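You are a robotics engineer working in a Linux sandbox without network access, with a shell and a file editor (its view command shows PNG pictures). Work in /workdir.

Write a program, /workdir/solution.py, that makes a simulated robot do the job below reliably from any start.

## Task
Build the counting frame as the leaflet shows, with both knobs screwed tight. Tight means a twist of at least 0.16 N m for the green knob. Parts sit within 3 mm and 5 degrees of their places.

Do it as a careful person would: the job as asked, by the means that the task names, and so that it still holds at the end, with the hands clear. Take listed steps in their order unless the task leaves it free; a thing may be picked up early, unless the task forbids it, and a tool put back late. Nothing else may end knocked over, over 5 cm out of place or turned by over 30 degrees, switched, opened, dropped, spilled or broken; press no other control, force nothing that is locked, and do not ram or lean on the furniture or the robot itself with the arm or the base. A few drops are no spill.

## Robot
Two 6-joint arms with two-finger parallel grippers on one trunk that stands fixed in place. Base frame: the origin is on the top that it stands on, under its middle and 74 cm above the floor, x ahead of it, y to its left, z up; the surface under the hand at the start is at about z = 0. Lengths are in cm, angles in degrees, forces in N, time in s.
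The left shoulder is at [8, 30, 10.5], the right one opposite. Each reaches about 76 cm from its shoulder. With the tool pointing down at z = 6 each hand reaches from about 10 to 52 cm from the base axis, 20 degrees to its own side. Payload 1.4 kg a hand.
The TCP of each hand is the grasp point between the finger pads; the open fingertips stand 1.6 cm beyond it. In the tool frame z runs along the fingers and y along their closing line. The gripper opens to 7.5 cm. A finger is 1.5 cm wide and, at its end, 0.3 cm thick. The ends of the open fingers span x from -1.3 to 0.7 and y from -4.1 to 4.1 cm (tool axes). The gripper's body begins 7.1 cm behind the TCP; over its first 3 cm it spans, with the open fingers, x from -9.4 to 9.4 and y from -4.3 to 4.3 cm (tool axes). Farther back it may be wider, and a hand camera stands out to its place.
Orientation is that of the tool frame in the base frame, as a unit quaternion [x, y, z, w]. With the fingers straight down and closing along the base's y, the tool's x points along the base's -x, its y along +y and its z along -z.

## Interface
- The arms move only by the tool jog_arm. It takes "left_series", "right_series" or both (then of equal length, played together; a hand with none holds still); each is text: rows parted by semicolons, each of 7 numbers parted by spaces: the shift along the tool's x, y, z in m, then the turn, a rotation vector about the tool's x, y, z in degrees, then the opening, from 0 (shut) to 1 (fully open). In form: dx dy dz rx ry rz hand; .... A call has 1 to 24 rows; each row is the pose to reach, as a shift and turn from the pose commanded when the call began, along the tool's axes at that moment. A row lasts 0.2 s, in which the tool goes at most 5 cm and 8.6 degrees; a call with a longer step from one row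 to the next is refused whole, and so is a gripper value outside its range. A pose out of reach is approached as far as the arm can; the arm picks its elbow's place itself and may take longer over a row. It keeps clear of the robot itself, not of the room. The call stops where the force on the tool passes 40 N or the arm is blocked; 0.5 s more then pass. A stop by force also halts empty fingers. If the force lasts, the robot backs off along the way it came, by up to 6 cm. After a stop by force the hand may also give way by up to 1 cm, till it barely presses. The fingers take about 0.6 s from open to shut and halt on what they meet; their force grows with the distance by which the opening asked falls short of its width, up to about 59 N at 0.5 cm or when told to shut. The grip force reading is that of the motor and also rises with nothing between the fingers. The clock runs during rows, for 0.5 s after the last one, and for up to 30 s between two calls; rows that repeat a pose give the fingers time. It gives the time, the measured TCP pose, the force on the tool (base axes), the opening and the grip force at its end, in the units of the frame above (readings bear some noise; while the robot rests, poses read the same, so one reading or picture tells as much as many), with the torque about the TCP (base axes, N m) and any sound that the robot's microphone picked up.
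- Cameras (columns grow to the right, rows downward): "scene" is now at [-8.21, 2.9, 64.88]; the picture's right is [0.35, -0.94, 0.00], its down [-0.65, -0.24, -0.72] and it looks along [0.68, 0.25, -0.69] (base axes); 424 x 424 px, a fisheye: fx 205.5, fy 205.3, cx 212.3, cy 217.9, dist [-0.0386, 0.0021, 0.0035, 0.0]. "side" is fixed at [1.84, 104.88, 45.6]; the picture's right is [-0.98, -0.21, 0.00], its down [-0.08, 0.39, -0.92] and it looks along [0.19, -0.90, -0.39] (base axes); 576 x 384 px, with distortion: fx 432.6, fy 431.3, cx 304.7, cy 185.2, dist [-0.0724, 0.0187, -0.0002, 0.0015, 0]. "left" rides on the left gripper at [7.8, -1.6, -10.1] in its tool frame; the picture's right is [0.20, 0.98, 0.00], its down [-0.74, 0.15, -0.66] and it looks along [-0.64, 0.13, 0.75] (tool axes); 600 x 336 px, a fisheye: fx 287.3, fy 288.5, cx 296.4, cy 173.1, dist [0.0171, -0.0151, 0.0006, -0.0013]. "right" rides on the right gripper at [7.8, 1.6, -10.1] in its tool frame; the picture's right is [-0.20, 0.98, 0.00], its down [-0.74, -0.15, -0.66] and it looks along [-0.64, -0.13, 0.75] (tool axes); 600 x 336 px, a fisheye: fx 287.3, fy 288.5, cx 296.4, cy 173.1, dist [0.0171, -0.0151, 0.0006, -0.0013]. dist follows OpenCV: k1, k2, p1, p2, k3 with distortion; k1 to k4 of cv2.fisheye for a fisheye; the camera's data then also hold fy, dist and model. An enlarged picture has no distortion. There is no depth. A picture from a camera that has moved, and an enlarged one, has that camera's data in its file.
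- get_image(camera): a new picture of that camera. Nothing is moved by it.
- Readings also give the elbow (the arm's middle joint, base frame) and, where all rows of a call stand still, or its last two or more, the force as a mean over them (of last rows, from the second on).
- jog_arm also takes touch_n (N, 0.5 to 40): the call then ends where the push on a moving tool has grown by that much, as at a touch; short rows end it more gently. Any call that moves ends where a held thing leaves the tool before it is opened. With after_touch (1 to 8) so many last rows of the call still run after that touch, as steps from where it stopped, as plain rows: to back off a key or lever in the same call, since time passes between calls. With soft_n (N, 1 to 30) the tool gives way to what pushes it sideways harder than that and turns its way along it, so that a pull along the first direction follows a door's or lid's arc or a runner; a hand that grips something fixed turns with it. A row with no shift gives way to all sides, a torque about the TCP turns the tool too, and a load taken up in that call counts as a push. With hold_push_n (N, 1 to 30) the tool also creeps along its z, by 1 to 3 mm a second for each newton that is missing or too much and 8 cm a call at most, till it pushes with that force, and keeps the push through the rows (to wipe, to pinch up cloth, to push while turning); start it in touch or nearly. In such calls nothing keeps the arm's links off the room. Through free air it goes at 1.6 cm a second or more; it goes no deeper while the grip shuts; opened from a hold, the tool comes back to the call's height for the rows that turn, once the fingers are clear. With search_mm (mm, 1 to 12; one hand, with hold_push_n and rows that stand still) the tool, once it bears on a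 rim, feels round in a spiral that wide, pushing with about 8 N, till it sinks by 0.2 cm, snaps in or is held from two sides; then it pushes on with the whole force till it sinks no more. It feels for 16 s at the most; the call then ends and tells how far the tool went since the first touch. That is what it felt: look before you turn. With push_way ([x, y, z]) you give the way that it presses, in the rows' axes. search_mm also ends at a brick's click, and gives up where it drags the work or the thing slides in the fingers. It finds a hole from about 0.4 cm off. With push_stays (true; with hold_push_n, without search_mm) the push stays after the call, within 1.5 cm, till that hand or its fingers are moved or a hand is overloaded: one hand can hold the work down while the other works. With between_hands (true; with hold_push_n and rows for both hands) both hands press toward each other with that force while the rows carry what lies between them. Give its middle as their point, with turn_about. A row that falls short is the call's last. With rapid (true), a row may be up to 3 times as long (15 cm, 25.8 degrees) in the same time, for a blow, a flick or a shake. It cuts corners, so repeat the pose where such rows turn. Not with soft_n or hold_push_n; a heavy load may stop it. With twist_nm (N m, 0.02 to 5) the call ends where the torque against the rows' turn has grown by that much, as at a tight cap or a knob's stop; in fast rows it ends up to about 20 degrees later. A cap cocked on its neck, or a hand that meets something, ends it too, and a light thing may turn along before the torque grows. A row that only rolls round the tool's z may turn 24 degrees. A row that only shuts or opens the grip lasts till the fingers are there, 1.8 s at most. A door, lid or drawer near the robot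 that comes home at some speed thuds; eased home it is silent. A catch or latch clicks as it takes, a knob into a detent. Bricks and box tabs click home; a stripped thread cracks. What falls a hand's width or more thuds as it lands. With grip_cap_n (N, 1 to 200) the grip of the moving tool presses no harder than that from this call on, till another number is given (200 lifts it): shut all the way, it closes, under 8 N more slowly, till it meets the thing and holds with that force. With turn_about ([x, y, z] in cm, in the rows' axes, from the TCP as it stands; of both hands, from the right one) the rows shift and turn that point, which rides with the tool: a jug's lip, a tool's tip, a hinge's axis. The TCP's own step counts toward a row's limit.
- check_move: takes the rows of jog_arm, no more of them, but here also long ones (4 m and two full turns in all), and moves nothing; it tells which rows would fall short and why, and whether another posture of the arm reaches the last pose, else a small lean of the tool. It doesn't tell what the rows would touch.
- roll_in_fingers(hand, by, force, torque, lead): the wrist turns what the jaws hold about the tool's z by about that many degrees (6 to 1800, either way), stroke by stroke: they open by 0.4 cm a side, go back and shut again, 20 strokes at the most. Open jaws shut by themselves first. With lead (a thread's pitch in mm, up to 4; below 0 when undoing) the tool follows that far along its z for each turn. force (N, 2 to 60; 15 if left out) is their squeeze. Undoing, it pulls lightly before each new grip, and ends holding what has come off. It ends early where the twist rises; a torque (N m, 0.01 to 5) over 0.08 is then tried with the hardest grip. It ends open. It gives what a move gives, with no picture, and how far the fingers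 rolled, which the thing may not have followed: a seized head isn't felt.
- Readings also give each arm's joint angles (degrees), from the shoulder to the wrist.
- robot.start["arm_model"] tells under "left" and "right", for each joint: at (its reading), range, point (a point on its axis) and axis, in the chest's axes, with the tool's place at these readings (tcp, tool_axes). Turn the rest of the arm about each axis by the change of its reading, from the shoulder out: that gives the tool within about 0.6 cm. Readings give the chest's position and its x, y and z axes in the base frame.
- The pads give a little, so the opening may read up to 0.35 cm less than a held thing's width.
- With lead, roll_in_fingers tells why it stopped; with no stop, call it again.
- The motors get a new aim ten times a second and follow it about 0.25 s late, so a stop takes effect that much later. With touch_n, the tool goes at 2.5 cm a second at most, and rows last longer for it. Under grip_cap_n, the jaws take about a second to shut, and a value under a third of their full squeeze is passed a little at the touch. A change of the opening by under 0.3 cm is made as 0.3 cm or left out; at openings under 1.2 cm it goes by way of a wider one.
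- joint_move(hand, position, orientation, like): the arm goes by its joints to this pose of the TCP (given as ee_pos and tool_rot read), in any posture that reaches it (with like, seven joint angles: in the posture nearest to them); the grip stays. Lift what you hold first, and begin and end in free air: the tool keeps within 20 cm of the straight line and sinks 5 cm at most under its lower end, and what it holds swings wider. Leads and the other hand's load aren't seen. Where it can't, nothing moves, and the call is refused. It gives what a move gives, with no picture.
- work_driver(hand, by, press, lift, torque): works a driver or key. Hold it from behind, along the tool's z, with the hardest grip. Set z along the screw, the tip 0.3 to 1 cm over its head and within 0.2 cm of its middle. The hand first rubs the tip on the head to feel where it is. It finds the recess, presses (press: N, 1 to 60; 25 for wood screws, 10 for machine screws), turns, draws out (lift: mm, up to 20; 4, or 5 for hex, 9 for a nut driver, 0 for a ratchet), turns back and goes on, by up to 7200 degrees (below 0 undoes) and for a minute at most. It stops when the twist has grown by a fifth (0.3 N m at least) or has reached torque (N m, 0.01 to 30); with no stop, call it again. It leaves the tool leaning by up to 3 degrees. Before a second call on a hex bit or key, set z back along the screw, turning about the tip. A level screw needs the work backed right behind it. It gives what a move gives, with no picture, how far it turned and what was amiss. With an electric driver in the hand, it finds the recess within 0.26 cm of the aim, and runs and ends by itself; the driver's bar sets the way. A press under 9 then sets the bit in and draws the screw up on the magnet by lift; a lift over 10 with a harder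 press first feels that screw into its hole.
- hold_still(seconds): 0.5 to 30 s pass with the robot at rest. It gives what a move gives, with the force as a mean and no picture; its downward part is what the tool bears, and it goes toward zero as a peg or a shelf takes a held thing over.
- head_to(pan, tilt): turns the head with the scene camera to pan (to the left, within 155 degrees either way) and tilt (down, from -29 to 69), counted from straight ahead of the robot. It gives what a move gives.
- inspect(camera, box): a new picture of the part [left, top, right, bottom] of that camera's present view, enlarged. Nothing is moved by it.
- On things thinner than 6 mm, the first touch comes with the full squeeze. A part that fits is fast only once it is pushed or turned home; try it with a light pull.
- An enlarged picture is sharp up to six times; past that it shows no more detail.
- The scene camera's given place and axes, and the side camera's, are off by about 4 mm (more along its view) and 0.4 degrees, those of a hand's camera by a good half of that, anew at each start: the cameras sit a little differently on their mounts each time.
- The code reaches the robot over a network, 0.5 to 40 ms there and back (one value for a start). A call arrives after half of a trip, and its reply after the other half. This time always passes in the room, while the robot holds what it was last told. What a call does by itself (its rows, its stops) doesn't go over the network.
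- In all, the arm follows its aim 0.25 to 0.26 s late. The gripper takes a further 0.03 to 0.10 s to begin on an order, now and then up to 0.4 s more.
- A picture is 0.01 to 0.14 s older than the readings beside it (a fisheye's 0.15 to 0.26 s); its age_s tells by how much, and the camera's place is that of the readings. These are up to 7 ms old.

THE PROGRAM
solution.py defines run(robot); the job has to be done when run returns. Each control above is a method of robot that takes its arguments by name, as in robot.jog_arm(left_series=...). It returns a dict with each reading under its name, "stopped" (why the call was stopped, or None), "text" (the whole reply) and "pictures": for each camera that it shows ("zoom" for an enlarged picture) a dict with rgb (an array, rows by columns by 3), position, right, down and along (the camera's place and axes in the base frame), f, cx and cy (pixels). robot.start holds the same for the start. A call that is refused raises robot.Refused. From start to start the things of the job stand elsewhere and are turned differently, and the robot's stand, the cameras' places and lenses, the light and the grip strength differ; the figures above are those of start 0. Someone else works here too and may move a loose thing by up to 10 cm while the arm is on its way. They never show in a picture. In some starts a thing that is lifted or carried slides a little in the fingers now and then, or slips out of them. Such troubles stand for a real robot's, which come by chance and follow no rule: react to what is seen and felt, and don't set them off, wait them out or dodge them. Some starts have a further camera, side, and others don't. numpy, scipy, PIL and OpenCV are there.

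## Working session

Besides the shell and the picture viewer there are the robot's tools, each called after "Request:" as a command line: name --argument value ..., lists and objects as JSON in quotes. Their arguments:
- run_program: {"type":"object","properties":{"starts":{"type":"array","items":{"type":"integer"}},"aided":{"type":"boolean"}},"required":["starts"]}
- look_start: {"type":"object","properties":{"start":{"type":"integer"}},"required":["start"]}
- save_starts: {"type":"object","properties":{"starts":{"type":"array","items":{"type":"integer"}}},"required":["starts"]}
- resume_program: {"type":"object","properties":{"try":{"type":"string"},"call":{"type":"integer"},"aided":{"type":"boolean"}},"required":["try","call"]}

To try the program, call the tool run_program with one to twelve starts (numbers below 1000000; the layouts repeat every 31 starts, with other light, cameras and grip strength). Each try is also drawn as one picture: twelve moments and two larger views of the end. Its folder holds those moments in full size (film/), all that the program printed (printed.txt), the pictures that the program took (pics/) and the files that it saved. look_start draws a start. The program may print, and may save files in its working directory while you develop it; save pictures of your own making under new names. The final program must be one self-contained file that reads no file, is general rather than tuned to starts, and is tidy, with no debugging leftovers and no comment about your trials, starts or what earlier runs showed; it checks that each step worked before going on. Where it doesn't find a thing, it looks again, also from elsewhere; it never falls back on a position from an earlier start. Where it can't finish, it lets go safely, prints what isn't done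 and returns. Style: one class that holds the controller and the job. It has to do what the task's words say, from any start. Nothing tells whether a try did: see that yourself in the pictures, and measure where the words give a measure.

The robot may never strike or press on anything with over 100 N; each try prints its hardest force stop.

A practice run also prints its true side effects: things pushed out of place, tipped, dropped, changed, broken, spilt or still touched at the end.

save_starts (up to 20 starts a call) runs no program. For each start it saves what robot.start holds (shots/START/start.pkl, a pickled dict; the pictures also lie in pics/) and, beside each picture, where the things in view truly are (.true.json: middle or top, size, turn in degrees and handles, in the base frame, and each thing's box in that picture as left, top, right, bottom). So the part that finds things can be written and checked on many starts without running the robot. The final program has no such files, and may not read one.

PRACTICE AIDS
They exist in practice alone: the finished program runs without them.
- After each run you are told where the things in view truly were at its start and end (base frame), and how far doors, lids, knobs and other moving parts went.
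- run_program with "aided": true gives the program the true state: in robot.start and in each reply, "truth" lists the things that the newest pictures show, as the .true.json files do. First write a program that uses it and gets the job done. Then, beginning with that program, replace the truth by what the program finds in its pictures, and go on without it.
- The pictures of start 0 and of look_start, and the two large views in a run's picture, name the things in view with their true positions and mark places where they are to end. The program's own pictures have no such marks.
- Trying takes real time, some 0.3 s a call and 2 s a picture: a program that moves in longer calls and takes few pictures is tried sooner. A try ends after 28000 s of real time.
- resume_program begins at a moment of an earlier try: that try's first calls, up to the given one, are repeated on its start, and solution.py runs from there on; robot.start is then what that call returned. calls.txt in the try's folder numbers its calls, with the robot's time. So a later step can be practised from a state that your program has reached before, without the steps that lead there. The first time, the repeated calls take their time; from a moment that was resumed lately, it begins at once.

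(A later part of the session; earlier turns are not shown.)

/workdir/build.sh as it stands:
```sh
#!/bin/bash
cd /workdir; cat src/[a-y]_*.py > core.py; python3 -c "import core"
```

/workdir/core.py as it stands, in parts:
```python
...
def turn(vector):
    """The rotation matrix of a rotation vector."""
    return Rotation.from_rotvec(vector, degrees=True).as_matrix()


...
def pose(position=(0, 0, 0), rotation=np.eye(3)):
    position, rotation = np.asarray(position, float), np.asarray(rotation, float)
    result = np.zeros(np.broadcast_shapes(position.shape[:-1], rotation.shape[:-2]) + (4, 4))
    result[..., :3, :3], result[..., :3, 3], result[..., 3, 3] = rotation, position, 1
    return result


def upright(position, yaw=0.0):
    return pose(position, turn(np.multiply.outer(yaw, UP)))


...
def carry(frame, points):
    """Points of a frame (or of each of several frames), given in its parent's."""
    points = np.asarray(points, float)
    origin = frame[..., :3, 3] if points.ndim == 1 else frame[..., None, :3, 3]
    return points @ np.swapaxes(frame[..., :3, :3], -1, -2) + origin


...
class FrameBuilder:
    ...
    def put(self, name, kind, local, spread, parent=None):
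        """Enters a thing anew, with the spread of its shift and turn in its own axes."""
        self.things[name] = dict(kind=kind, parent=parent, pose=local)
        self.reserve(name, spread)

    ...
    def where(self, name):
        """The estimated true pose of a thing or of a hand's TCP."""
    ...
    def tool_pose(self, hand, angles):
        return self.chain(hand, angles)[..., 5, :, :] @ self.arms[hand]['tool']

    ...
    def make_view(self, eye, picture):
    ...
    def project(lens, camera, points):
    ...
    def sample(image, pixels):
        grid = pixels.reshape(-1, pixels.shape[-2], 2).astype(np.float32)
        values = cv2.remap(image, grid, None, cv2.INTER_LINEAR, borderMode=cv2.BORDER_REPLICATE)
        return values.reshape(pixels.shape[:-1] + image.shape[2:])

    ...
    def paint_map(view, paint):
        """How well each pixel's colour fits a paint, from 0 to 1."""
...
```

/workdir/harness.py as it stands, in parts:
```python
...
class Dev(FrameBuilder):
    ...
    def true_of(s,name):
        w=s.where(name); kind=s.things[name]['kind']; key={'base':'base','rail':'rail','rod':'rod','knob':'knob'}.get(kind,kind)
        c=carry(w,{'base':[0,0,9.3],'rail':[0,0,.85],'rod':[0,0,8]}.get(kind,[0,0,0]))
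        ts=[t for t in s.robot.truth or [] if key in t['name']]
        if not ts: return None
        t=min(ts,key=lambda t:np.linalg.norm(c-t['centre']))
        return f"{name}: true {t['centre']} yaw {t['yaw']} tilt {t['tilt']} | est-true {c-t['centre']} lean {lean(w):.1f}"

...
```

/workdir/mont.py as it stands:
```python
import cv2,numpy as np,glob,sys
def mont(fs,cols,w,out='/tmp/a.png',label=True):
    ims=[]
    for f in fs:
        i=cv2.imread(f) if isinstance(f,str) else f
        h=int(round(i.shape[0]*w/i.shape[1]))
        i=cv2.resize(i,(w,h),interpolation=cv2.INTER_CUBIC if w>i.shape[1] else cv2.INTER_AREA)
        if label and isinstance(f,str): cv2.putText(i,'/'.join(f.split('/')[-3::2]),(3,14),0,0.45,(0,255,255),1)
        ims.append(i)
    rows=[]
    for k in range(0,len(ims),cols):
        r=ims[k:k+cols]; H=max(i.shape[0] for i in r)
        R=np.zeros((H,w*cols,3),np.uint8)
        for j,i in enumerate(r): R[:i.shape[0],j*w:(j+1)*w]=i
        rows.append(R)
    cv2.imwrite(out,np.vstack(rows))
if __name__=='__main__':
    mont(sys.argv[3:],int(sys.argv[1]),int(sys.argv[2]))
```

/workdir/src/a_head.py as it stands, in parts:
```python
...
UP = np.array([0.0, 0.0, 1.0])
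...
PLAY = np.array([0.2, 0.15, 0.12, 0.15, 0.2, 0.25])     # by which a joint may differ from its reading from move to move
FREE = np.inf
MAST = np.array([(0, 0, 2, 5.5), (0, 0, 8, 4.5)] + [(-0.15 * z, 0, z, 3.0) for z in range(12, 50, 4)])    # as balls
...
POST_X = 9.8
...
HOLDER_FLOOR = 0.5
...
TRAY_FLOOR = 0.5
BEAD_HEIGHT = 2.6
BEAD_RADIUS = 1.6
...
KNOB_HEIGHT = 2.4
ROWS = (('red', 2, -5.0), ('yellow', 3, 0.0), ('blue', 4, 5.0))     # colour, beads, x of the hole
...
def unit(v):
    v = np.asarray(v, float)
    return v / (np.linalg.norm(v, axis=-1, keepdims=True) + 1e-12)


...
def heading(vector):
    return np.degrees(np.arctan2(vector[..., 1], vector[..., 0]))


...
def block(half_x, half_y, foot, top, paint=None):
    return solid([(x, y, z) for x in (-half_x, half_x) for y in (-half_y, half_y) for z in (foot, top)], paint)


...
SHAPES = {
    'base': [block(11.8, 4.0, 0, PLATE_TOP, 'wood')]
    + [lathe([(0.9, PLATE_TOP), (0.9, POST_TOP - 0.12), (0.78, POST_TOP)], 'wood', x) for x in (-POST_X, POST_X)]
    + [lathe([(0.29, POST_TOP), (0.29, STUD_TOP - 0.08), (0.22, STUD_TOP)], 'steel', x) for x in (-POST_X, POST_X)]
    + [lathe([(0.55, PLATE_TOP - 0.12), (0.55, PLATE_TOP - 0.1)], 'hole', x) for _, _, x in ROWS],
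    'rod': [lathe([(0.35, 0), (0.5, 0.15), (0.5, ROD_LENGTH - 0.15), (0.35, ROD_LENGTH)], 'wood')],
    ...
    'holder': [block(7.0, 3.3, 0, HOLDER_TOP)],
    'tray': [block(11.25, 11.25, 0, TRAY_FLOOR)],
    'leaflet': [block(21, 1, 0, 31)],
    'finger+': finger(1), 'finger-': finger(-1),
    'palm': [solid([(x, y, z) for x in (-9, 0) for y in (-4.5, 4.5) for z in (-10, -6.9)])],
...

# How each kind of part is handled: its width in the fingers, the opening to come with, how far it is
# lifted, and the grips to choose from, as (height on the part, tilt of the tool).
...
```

View /tmp/a.png

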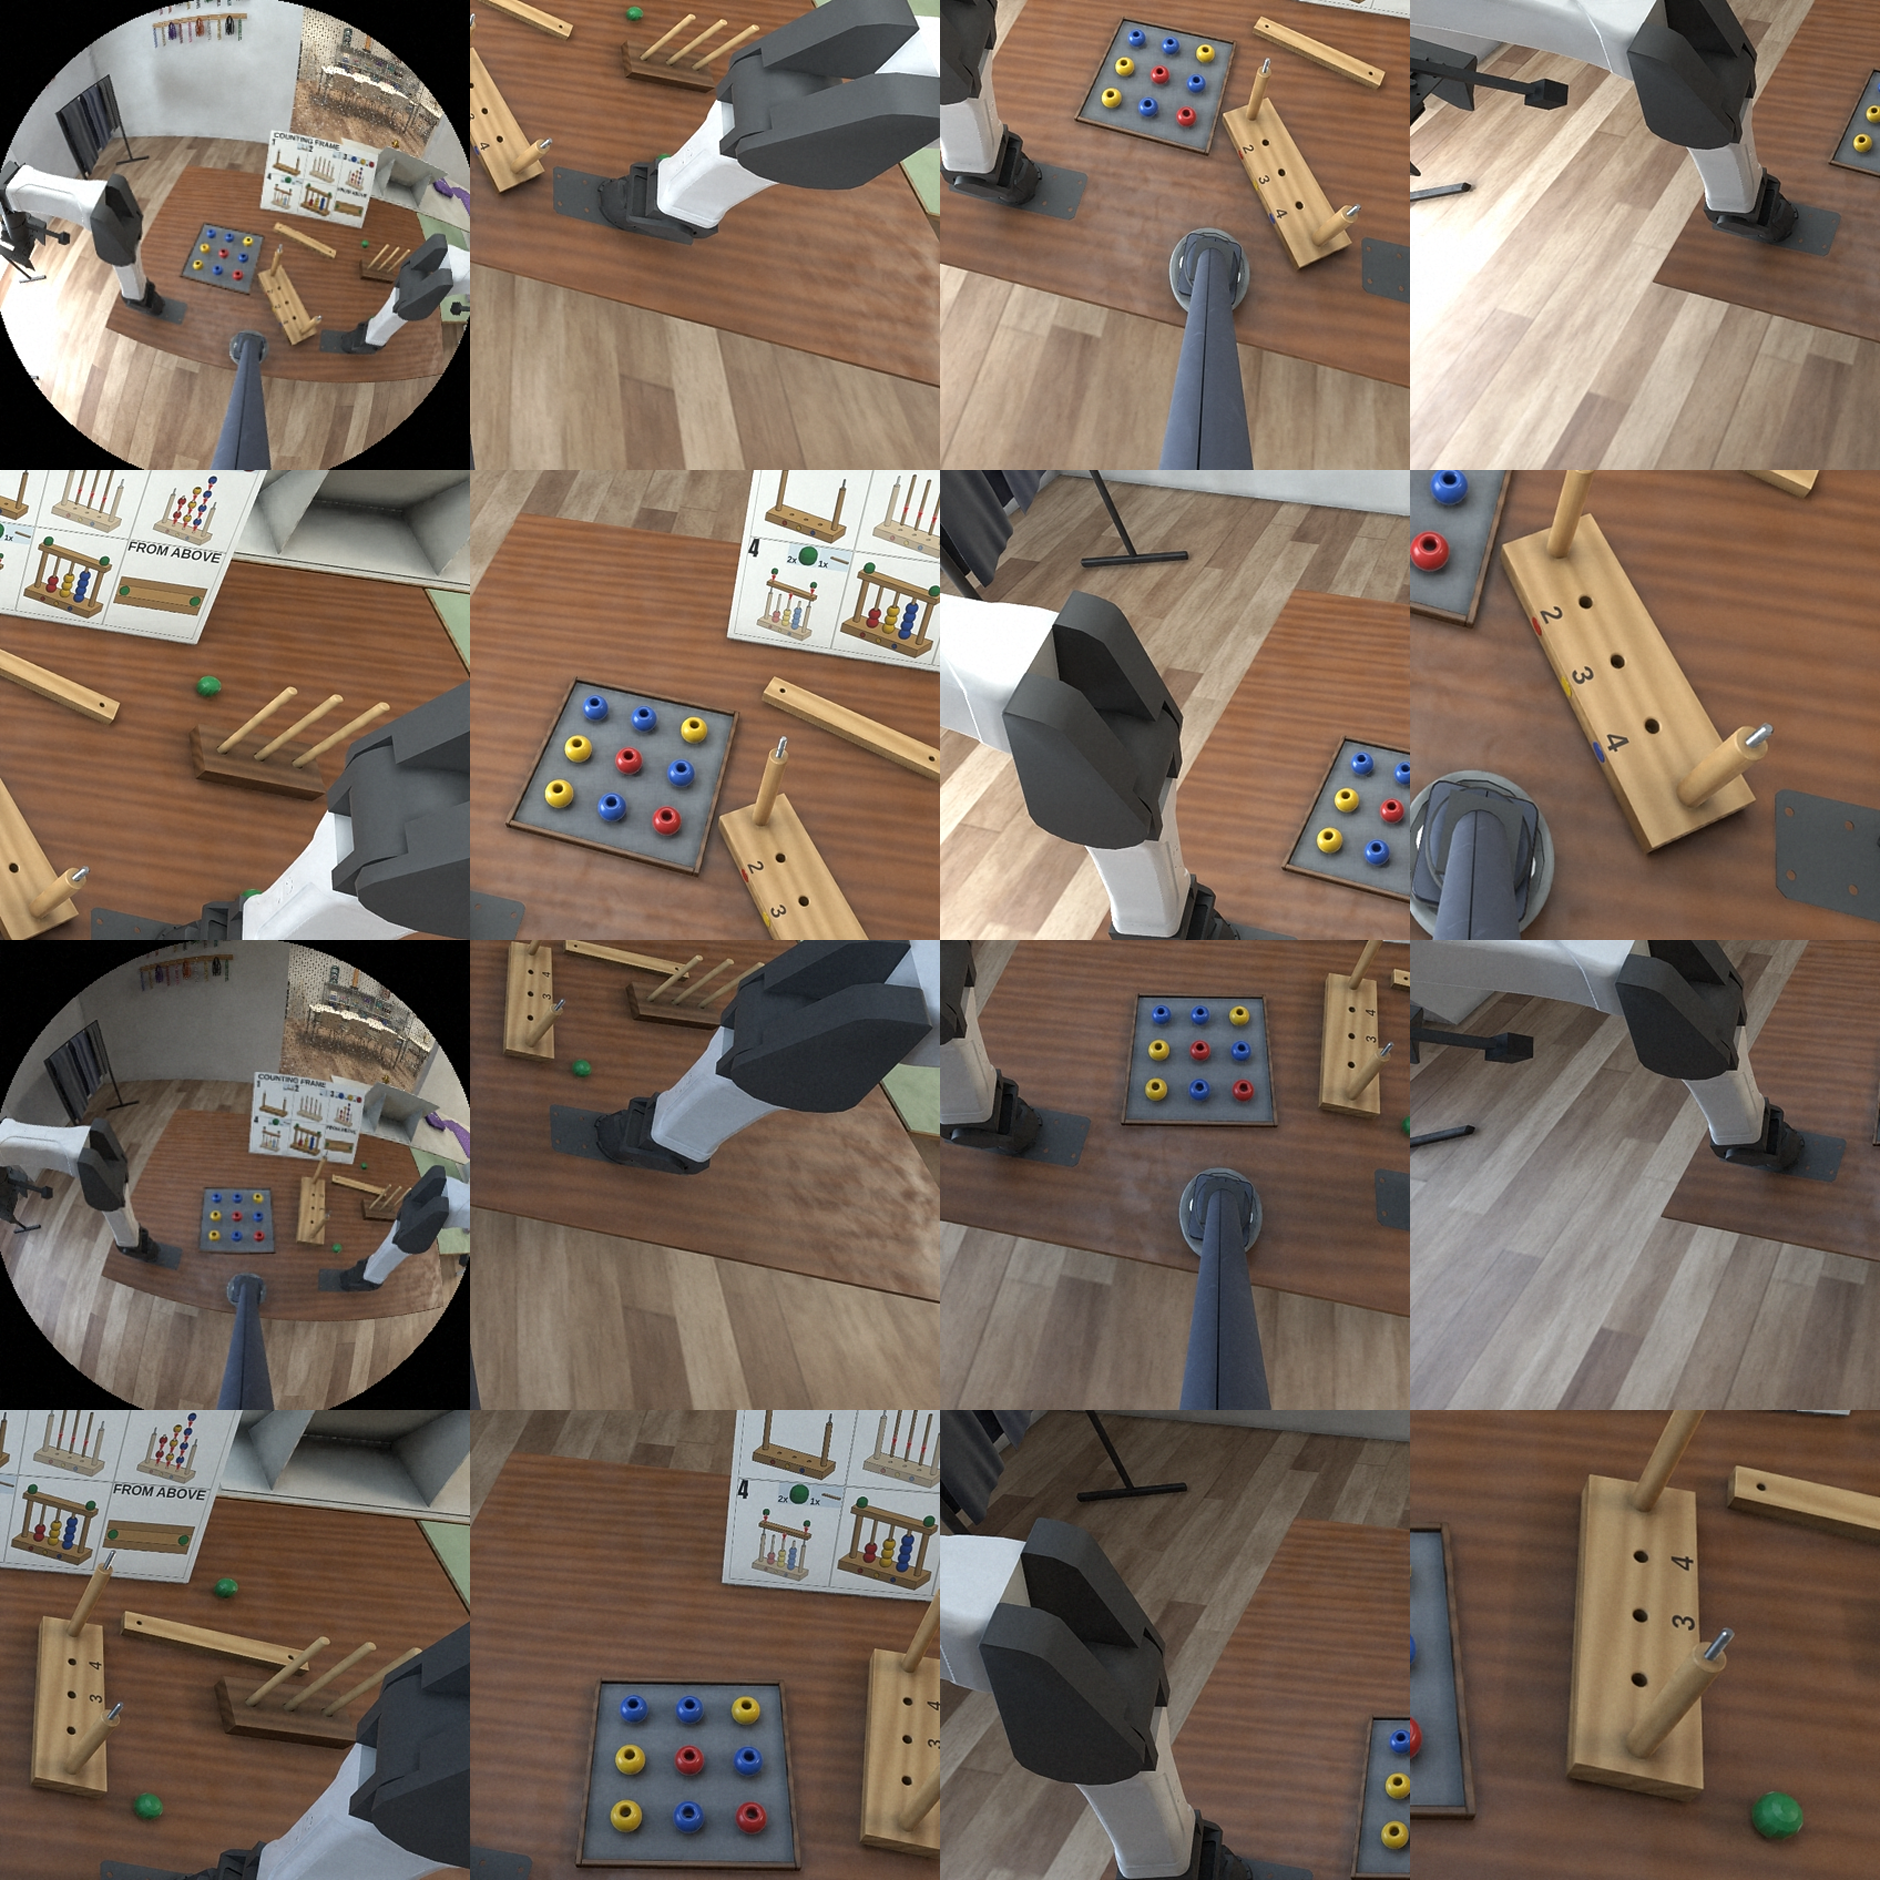

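```bash
cd /workdir; cat > t23.py <<'E'
from harness import *
from ana import Fake
from mont import mont
def load(s):
    d=pickle.load(open(f'runs/021_start{s}/survey.pkl','rb'))
    b=Dev.__new__(Dev); b.__dict__.update(d['state']); b.shots=False
    tr={}
    for T_ in d['truths']:
        for t in T_ or []: tr[(t['name'],tuple(np.round(t['centre'])))]=t
    return b,[b.make_view('scene',p) for p in d['pics']],list(tr.values())
if __name__=='__main__':
    ims=[]
    for s in (3,9,13,16,17):
        b,vs,tr=load(s)
        xs,ys=np.meshgrid(np.arange(70,-10,-.4),np.arange(78,-72,-.4),indexing='ij')
        P=np.dstack([xs,ys,0*xs+1]); out={k:np.zeros(xs.shape+(3,),np.float32) for k in('rgb','w','c')}
        for v in sorted(vs,key=lambda v:v['focal'][0]):
            u=b.project(v,b.where('scene eye'),P); ok=np.all((u>1)&(u<422),axis=2)
            out['rgb'][ok]=b.sample(v['rgb'],u)[ok][:,::-1]
            out['w'][ok]=255*np.dstack([b.sample(b.paint_map(v,p),u) for p in('white','wood','wood')])[ok]
            out['c'][ok]=255*np.dstack([b.sample(b.paint_map(v,'blue'),u),b.sample(b.paint_map(v,'green')+b.paint_map(v,'yellow'),u),b.sample(b.paint_map(v,'red')+b.paint_map(v,'yellow'),u)])[ok]
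        ims+=[np.clip(o,0,255).astype(np.uint8) for o in out.values()]
    mont(ims,3,560); print(b.arms['left']['low'],b.arms['left']['high'],b.arms['left']['points'])
E
python3 t23.py
```

```text
[-144.   -84.     6.   -84.5   10.  -114. ] [169.  114.  171.   84.5 170.  114. ] [[ 6.   30.    6.4 ]
 [ 8.   29.98 10.49]
 [19.16 29.88 34.42]
 [44.37 29.64 35.2 ]
 [48.22 29.61 27.75]
 [44.23 29.59 24.27]]
```

View /tmp/a.png

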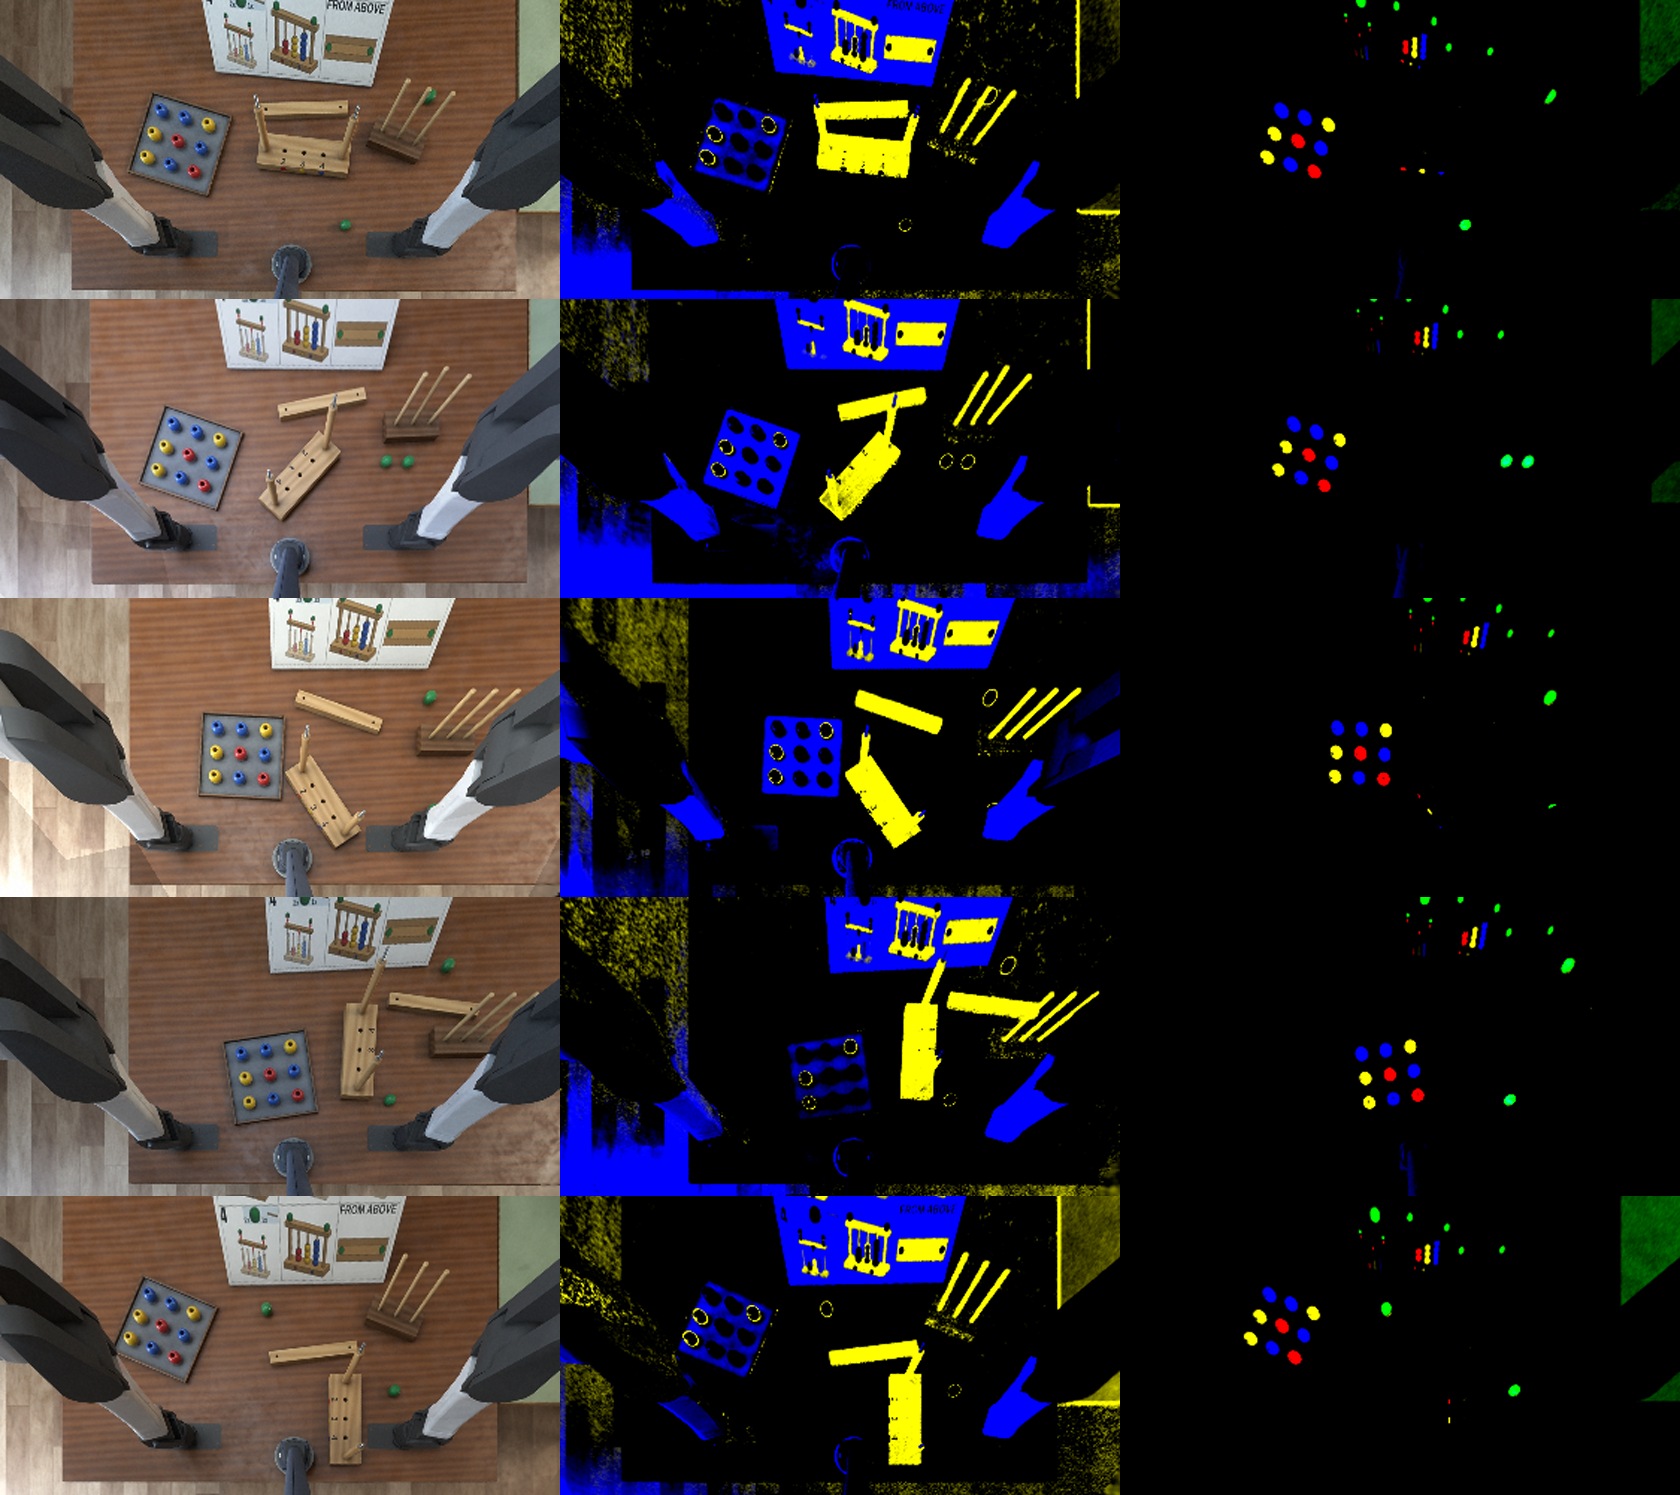

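```bash
cd /workdir; cat > t24.py <<'E'
from t23 import *
from scipy.optimize import least_squares
for s in (3,9,13,16,17):
    b,vs,tr=load(s); v=vs[0]; cam=b.where('scene eye')
    im=cv2.resize(v['rgb'][:,:,::-1].astype(np.uint8),None,fx=4,fy=4,interpolation=cv2.INTER_CUBIC)
    if s in(9,13):
        cv2.imwrite(f'/tmp/l{s}.png',im[400:900,600:1500])
    q=np.array([-140,20,72,80,90,0.]); print(b.tool_pose('left',q)[:3,3],cam[:3,3])
mont(['/tmp/l9.png','/tmp/l13.png'],2,900,label=False)
E
python3 t24.py
```

```text
[-20.59  52.32  16.04] [-9.16 -1.14 62.96]
[-20.57  52.3   16.05] [-8.98 -0.75 63.11]
[-20.6   52.31  16.05] [-8.88  1.59 63.38]
[-20.59  52.31  16.04] [-8.74  1.22 63.45]
[-20.59  52.31  16.04] [-8.61  0.63 63.52]
```

View /tmp/a.png

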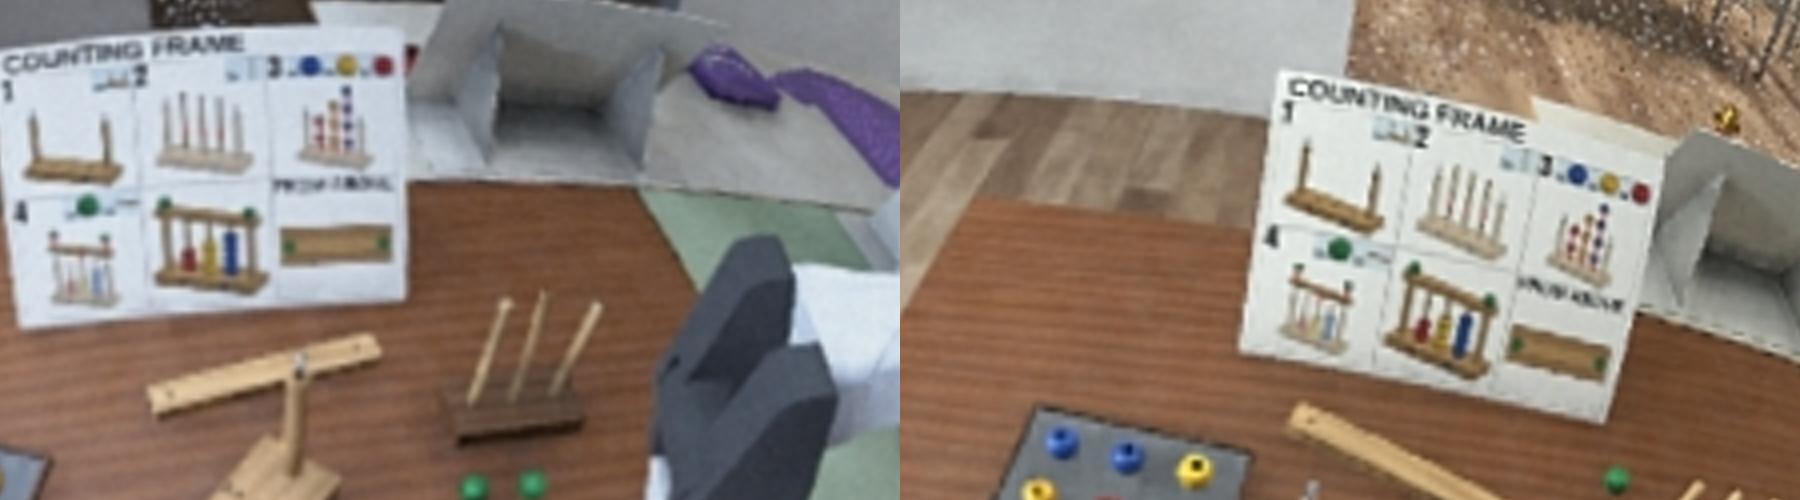

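```bash
cd /workdir; cat > t24.py <<'E'
from t23 import *
from scipy.optimize import least_squares
for s,c in ((13,[(338,352),(705,423),(767,158),(378,70)]),(9,[(20,328),(408,298),(405,27),(-12,42)])):
    b,vs,tr=load(s); v=vs[0]; cam=b.where('scene eye'); u=(np.array(c)+[600,400]+.5)/4-.5
    def f(p):
        F=upright([p[0],p[1],0],p[2])@pose([0,0,0],turn([0,p[3],0]))
        return (b.project(v,cam,carry(F,[[0,p[4],0],[0,-p[4],0],[0,-p[4],p[5]],[0,p[4],p[5]]]))-u).ravel()
    r=least_squares(f,[50,0,0,15,21,30]); print(r.x,r.fun)
for q in ([-140,15,62,80,90,0.],[-140,10,65,80,90,0.],[-140,15,55,84,90,0.]): print(b.tool_pose('left',np.array(q))[:3,3])
E
python3 t24.py
```

```text
[ 52.33 -15.73   0.69  29.43  21.3   30.55] [ 0.3   0.12  0.05 -0.07 -0.16  0.4  -0.23 -0.43]
[52.86 -3.37 -1.27 29.67 21.27 30.75] [-0.26 -0.49 -0.17  0.53  0.22 -1.21  0.38  1.16]
[-22.09  53.58  23.53]
[-20.69  52.4   25.01]
[-21.85  53.38  26.51]
```

```bash
cd /workdir; python3 - <<'E'
import re
p='src/a_head.py'; s=open(p).read()
s=s.replace("""    'tray': [block(11.25, 11.25, 0, TRAY_FLOOR)],
    'leaflet': [block(21, 1, 0, 31)],
""","""    'tray': [block(11.25, 11.25, 0, TRAY_FLOOR)],
    'leaflet': [block(1.0, 22.0, 0, 31)],
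""")
s=s.replace('''# How each kind of part is handled''','''
def lattice(xs, ys, zs):
    return np.array([(x, y, z) for x in xs for y in ys for z in zs], float)


def circle(radius, z, count):
    angles = np.linspace(0, 2 * np.pi, count, endpoint=False)
    return np.column_stack([radius * np.cos(angles), radius * np.sin(angles), np.full(count, z)])


def pattern(paint, rest, yaws, inside, *outside):
    """What a thing looks like at rest on the table: points that show its paint, and points round it that do not."""
    outside = np.vstack(outside)
    weights = np.append(np.full(len(inside), 1 / len(inside)), np.full(len(outside), -1 / len(outside)))
    return dict(paint=paint, rest=rest, yaws=yaws, points=np.vstack([inside, outside]), weights=weights)


def ball_pattern(paint, radius, height):
    return pattern(paint, pose(height * UP), [0], np.vstack([circle(0.75 * radius, height, 12), circle(0.45 * radius, height, 6)]),
                   circle(1.7 * radius, height, 12))


LEAFLET_REST = pose(rotation=turn([0, 30, 0]))
LENGTHWISE = np.linspace(-11, 11, 9)
PATTERNS = {
    'leaflet': pattern('white', LEAFLET_REST, range(-60, 61, 4),
                       carry(LEAFLET_REST, np.vstack([lattice([0], np.linspace(-20, 20, 9), [0.7, 2]), lattice([0], [-20.5, 20.5], [4, 7, 10, 13])])),
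                       lattice([-1.5], np.linspace(-20, 20, 9), [0]), carry(LEAFLET_REST, lattice([0], [-23, 23], [1, 4, 7, 10]))),
    'base': pattern('wood', pose(), range(0, 180, 4),
                    np.vstack([lattice(LENGTHWISE, [-3.5, 0, 3.5], [1.4]), lattice([-POST_X, POST_X], [0], [8, 11, 14])]),
                    lattice(LENGTHWISE, [-5.8, 5.8], [1.4]), lattice([-13.6, 13.6], [-3, -1, 1, 3], [1.4])),
    'rail': pattern('wood', pose(), range(0, 180, 3), lattice(LENGTHWISE, [-1.2, 1.2], [0.85]),
                    lattice(LENGTHWISE, [-2.9, 2.9], [0.85]), lattice([-13.1, 13.1], [-1, 0, 1], [0.85])),
    'rod': pattern('wood', pose(HOLDER_FLOOR * UP), range(0, 360, 30),
                   np.linspace([0, -0.2, 3.2], [0, 0.2, 15.8], 12),
                   lattice([0], [-1.4, 1.4], [4, 7, 10, 13, 16]), lattice([0], [0], [0, 0.8, 17.7, 18.5])),
    'knob': ball_pattern('green', 1.3, KNOB_HEIGHT / 2),
    **{colour: ball_pattern(colour, BEAD_RADIUS, TRAY_FLOOR + BEAD_HEIGHT / 2) for colour, _, _ in ROWS},
}
STOCK = {'leaflet': 1, 'base': 1, 'rail': 1, 'rod': 3, **{colour: count for colour, count, _ in ROWS}, 'knob': 2}

# How each kind of part is handled''')
open(p,'w').write(s)
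E
git init -q 2>/dev/null; git add src harness.py >/dev/null 2>&1; git commit -qm wip 2>/dev/null
mv src/g_job.py src/h_job.py
cat > src/g_survey.py <<'E'
    # ---- Finding the things --------------------------------------------------------------

    def chart(self, views):
        """Pieces views from one place together into a plan of the table's plane, with a map for each paint."""
        camera = self.where(views[0]['eye'] + ' eye')
        xs, ys = np.meshgrid(np.arange(-12, 80, CHART_STEP), np.arange(-78, 86, CHART_STEP))
        points = np.dstack([xs, ys, np.zeros_like(xs)])
        ahead = unit(points - camera[:3, 3]) @ camera[:3, 2] > 0.45
        paints = {pattern['paint']: np.zeros(xs.shape, np.float32) for pattern in PATTERNS.values()}
        for view in sorted(views, key=lambda view: view['focal'][0]):
            pixels = self.project(view, camera, points)
            seen = ahead & np.all((pixels > 1) & (pixels < view['size'] - 2), axis=2)
            for paint, image in paints.items():
                image[seen] = self.sample(self.paint_map(view, paint), pixels)[seen]
        return dict(eye=camera[:3, 3], corner=points[0, 0, :2], paints=paints)

    @staticmethod
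    def on_chart(chart, points):
        """The pixels of a chart at which points appear."""
        eye = chart['eye']
        scale = eye[2] / np.maximum(eye[2] - points[:, 2:], 1)
        return (eye[:2] + scale * (points[:, :2] - eye[:2]) - chart['corner']) / CHART_STEP

    def blank_out(self, chart, name):
        """Marks what a thing covers on a chart as neither here nor there."""
        for part in SHAPES[self.things[name]['kind']]:
            grown = part['middle'] + (part['points'] - part['middle']) * (1 + 0.3 / part['half'])
            hull = cv2.convexHull(self.on_chart(chart, carry(self.where(name), grown)).round().astype(np.int32))
            covered = cv2.fillConvexPoly(np.zeros(chart['paints']['wood'].shape, np.uint8), hull, 1) > 0
            for image in chart['paints'].values():
                image[covered] = np.minimum(image[covered], 0.2)

    def match(self, chart, pattern):
        """The pose on the table at which a pattern fits a chart best, and how well it fits, up to 1."""
        corner, step, size = np.array([-4.0, -60.0, 0]), 0.4, (160, 325)
        best = (-1.0, None)
        for yaw in pattern['yaws']:
            points = carry(upright(corner, yaw), pattern['points'])
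            origins = self.on_chart(chart, points)
            scales = self.on_chart(chart, points + [step, 0, 0])[:, 0] - origins[:, 0]
            score = sum(weight * cv2.warpAffine(chart['paints'][pattern['paint']], np.array([[k, 0, u], [0, k, v]]), size,
                                                flags=cv2.INTER_LINEAR | cv2.WARP_INVERSE_MAP)
                        for weight, k, (u, v) in zip(pattern['weights'].astype(np.float32), scales, origins))
            _, _, _, cell = cv2.minMaxLoc(cv2.GaussianBlur(score, (0, 0), 0.7))
            if score[cell[::-1]] > best[0]:
                best = (float(score[cell[::-1]]), upright(corner + step * np.append(cell, 0), yaw) @ pattern['rest'])
        return best
E
sed -i 's/^FREE = np.inf/FREE = np.inf\nCHART_STEP = 0.25                       # cm to a pixel on a plan of the table/' src/a_head.py; ./build.sh
cat > t25.py <<'E'
from t23 import *
for s in (3,9,13,16,17):
    b,vs,tr=load(s); b.robot=type('R',(),dict(truth=tr))
    t=time.time(); ch=b.chart(vs[:7]); print(s,'chart',time.time()-t)
    for kind,n in STOCK.items():
        out=[]; t=time.time()
        for i in range(n+1):
            sc,F=b.match(ch,PATTERNS[kind])
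            if i<n:
                name=kind if n==1 else f'{kind} {i+1}'
                b.put(name,kind,F,[1,1,0,0,0,3]); b.blank_out(ch,name)
                e=b.true_of(name) if kind!='leaflet' else None
                out.append(f'{sc:.2f} '+(e.split('est-true')[1].split('lean')[0] if e else str(F[:2,3]))+(f' yaw {heading(F[:3,0]):.0f}' if n==1 else ''))
            else: out.append(f'next {sc:.2f}')
        print('  ',kind,out,round(time.time()-t,1))
E
python3 t25.py
```

```text
3 chart 0.32352781295776367
   leaflet ['0.99 [50.  -0.8] yaw -4', 'next 0.43'] 1.1
   base ['0.92  [-0.6 -0.5  0. ]  yaw 84', 'next 0.48'] 2.1
   rail ['0.89  [-0.3  -0.8  -0.05]  yaw 90', 'next 0.45'] 2.0
   rod ['0.99  [-0.5 -0.3  0. ] ', '0.98  [-0.8 -0.4  0. ] ', '0.96  [-0.4 -0.5  0. ] ', 'next 0.39'] 0.5
   red ['1.00  [-0.4  0.1  0. ] ', '0.98  [-0.5  0.4  0. ] ', 'next 0.20'] 0.0
   yellow ['0.99  [-0.7  0.1  0. ] ', '1.00  [-0.6  0.2  0. ] ', '0.97  [-0.3  0.4  0. ] ', 'next 0.20'] 0.1
   blue ['1.00  [-0.6  0.3  0. ] ', '1.00  [-0.7  0.3  0. ] ', '0.99  [-0.6  0.4  0. ] ', '0.99  [-0.4  0.3  0. ] ', 'next 0.20'] 0.1
   knob ['1.00  [-0.9 -0.3  0. ] ', '0.66  [-1.  -0.9  0. ] ', 'next 0.20'] 0.0
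9 chart 0.2668445110321045
   leaflet ['1.00 [52.  -3.6] yaw 0', 'next 0.54'] 1.1
   base ['0.91  [0.5 0.6 0. ]  yaw 136', 'next 0.48'] 2.1
   rail ['0.94  [ 0.6   0.6  -0.05]  yaw 102', 'next 0.40'] 2.0
   rod ['1.00  [0.3 0.9 0. ] ', '0.99  [0.1 1.1 0. ] ', '0.99  [0.3 0.7 0. ] ', 'next 0.20'] 0.5
   red ['0.98  [0.5 0.5 0. ] ', '0.97  [0.6 0.4 0. ] ', 'next 0.20'] 0.0
   yellow ['0.96  [0.5 0.6 0. ] ', '0.97  [0.5 0.3 0. ] ', '0.94  [0.4 0.4 0. ] ', 'next 0.20'] 0.1
   blue ['1.00  [0.6 0.5 0. ] ', '1.00  [0.5 0.5 0. ] ', '0.99  [0.6 0.4 0. ] ', '0.99  [0.4 0.5 0. ] ', 'next 0.33'] 0.1
   knob ['1.00  [0.6 0.8 0. ] ', '0.98  [0.4 1.  0. ] ', 'next 0.20'] 0.0
13 chart 0.2601189613342285
   leaflet ['0.97 [ 52.  -15.6] yaw 0', 'next 0.48'] 1.0
   base ['0.94  [ 0.1 -0.4 -0. ]  yaw 36', 'next 0.66'] 2.3
   rail ['1.00  [ 0.   -0.4  -0.05]  yaw 72', 'next 0.47'] 2.0
   rod ['1.00  [ 0.1 -0.1  0. ] ', '1.00  [ 0.5 -0.3  0. ] ', '1.00  [ 0.5 -0.6  0. ] ', 'next 0.31'] 0.3
   red ['1.00  [0. 0. 0.] ', '1.00  [-0.1  0.1  0. ] ', 'next 0.20'] 0.0
   yellow ['0.98  [ 0.3 -0.1  0. ] ', '0.96  [0. 0. 0.] ', '0.95  [0.  0.1 0. ] ', 'next 0.20'] 0.0
   blue ['1.00  [0.3 0.  0. ] ', '0.98  [ 0.1 -0.1  0. ] ', '0.99  [ 0.  -0.1  0. ] ', '0.99  [0.  0.1 0. ] ', 'next 0.20'] 0.0
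   knob ['0.94  [-0.1  0.   0. ] ', '0.28  [ 0.5 -0.1  0. ] ', 'next 0.18'] 0.0
16 chart 0.20163607597351074
   leaflet ['0.96 [ 51.6 -16. ] yaw 4', 'next 0.49'] 0.6
   base ['0.93  [ 0.3 -1.1  0. ]  yaw 176', 'next 0.60'] 1.6
   rail ['0.94  [ 0.4  -1.3  -0.05]  yaw 81', 'next 0.66'] 1.2
   rod ['1.00  [ 0.2 -1.3  0. ] ', '1.00  [ 0.6 -1.7  0. ] ', '0.64  [-0.1 -0.6  0. ] ', 'next 0.20'] 0.3
   red ['1.00  [ 0.4 -0.2  0. ] ', '1.00  [ 0.1 -0.5  0. ] ', 'next 0.20'] 0.0
   yellow ['1.00  [ 0.3 -0.5  0. ] ', '0.99  [ 0.2 -0.1  0. ] ', '0.99  [ 0.1 -0.3  0. ] ', 'next 0.20'] 0.0
   blue ['1.00  [ 0.3 -0.3  0. ] ', '1.00  [ 0.5 -0.4  0. ] ', '1.00  [ 0.2 -0.3  0. ] ', '1.00  [ 0.3 -0.4  0. ] ', 'next 0.20'] 0.0
   knob ['1.00  [ 0.2 -0.6  0. ] ', '0.87  [ 0.4 -1.   0. ] ', 'next 0.20'] 0.0
17 chart 0.20026350021362305
   leaflet ['0.97 [47.2 -4. ] yaw 0', 'next 0.39'] 0.6
   base ['0.94  [ 0.  -0.6  0. ]  yaw 0', 'next 0.46'] 1.2
   rail ['0.99  [ 0.2  -0.4  -0.05]  yaw 99', 'next 0.47'] 1.2
   rod ['0.99  [ 0.  -0.3  0. ] ', '0.97  [-0.5 -0.1  0. ] ', '0.97  [-0.5 -0.3  0. ] ', 'next 0.43'] 0.3
   red ['0.98  [-0.4 -1.   0. ] ', '1.00  [-0.4 -1.2  0. ] ', 'next 0.20'] 0.0
   yellow ['0.99  [-0.5 -1.   0. ] ', '0.96  [-0.2 -1.4  0. ] ', '0.95  [-0.5 -1.3  0. ] ', 'next 0.20'] 0.0
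   blue ['0.99  [-0.2 -0.8  0. ] ', '1.00  [-0.2 -0.7  0. ] ', '0.97  [-0.4 -1.1  0. ] ', '0.97  [-0.1 -1.1  0. ] ', 'next 0.20'] 0.0
   knob ['1.00  [ 0.  -0.3  0. ] ', '0.99  [ 0.  -0.6  0. ] ', 'next 0.22'] 0.0
```

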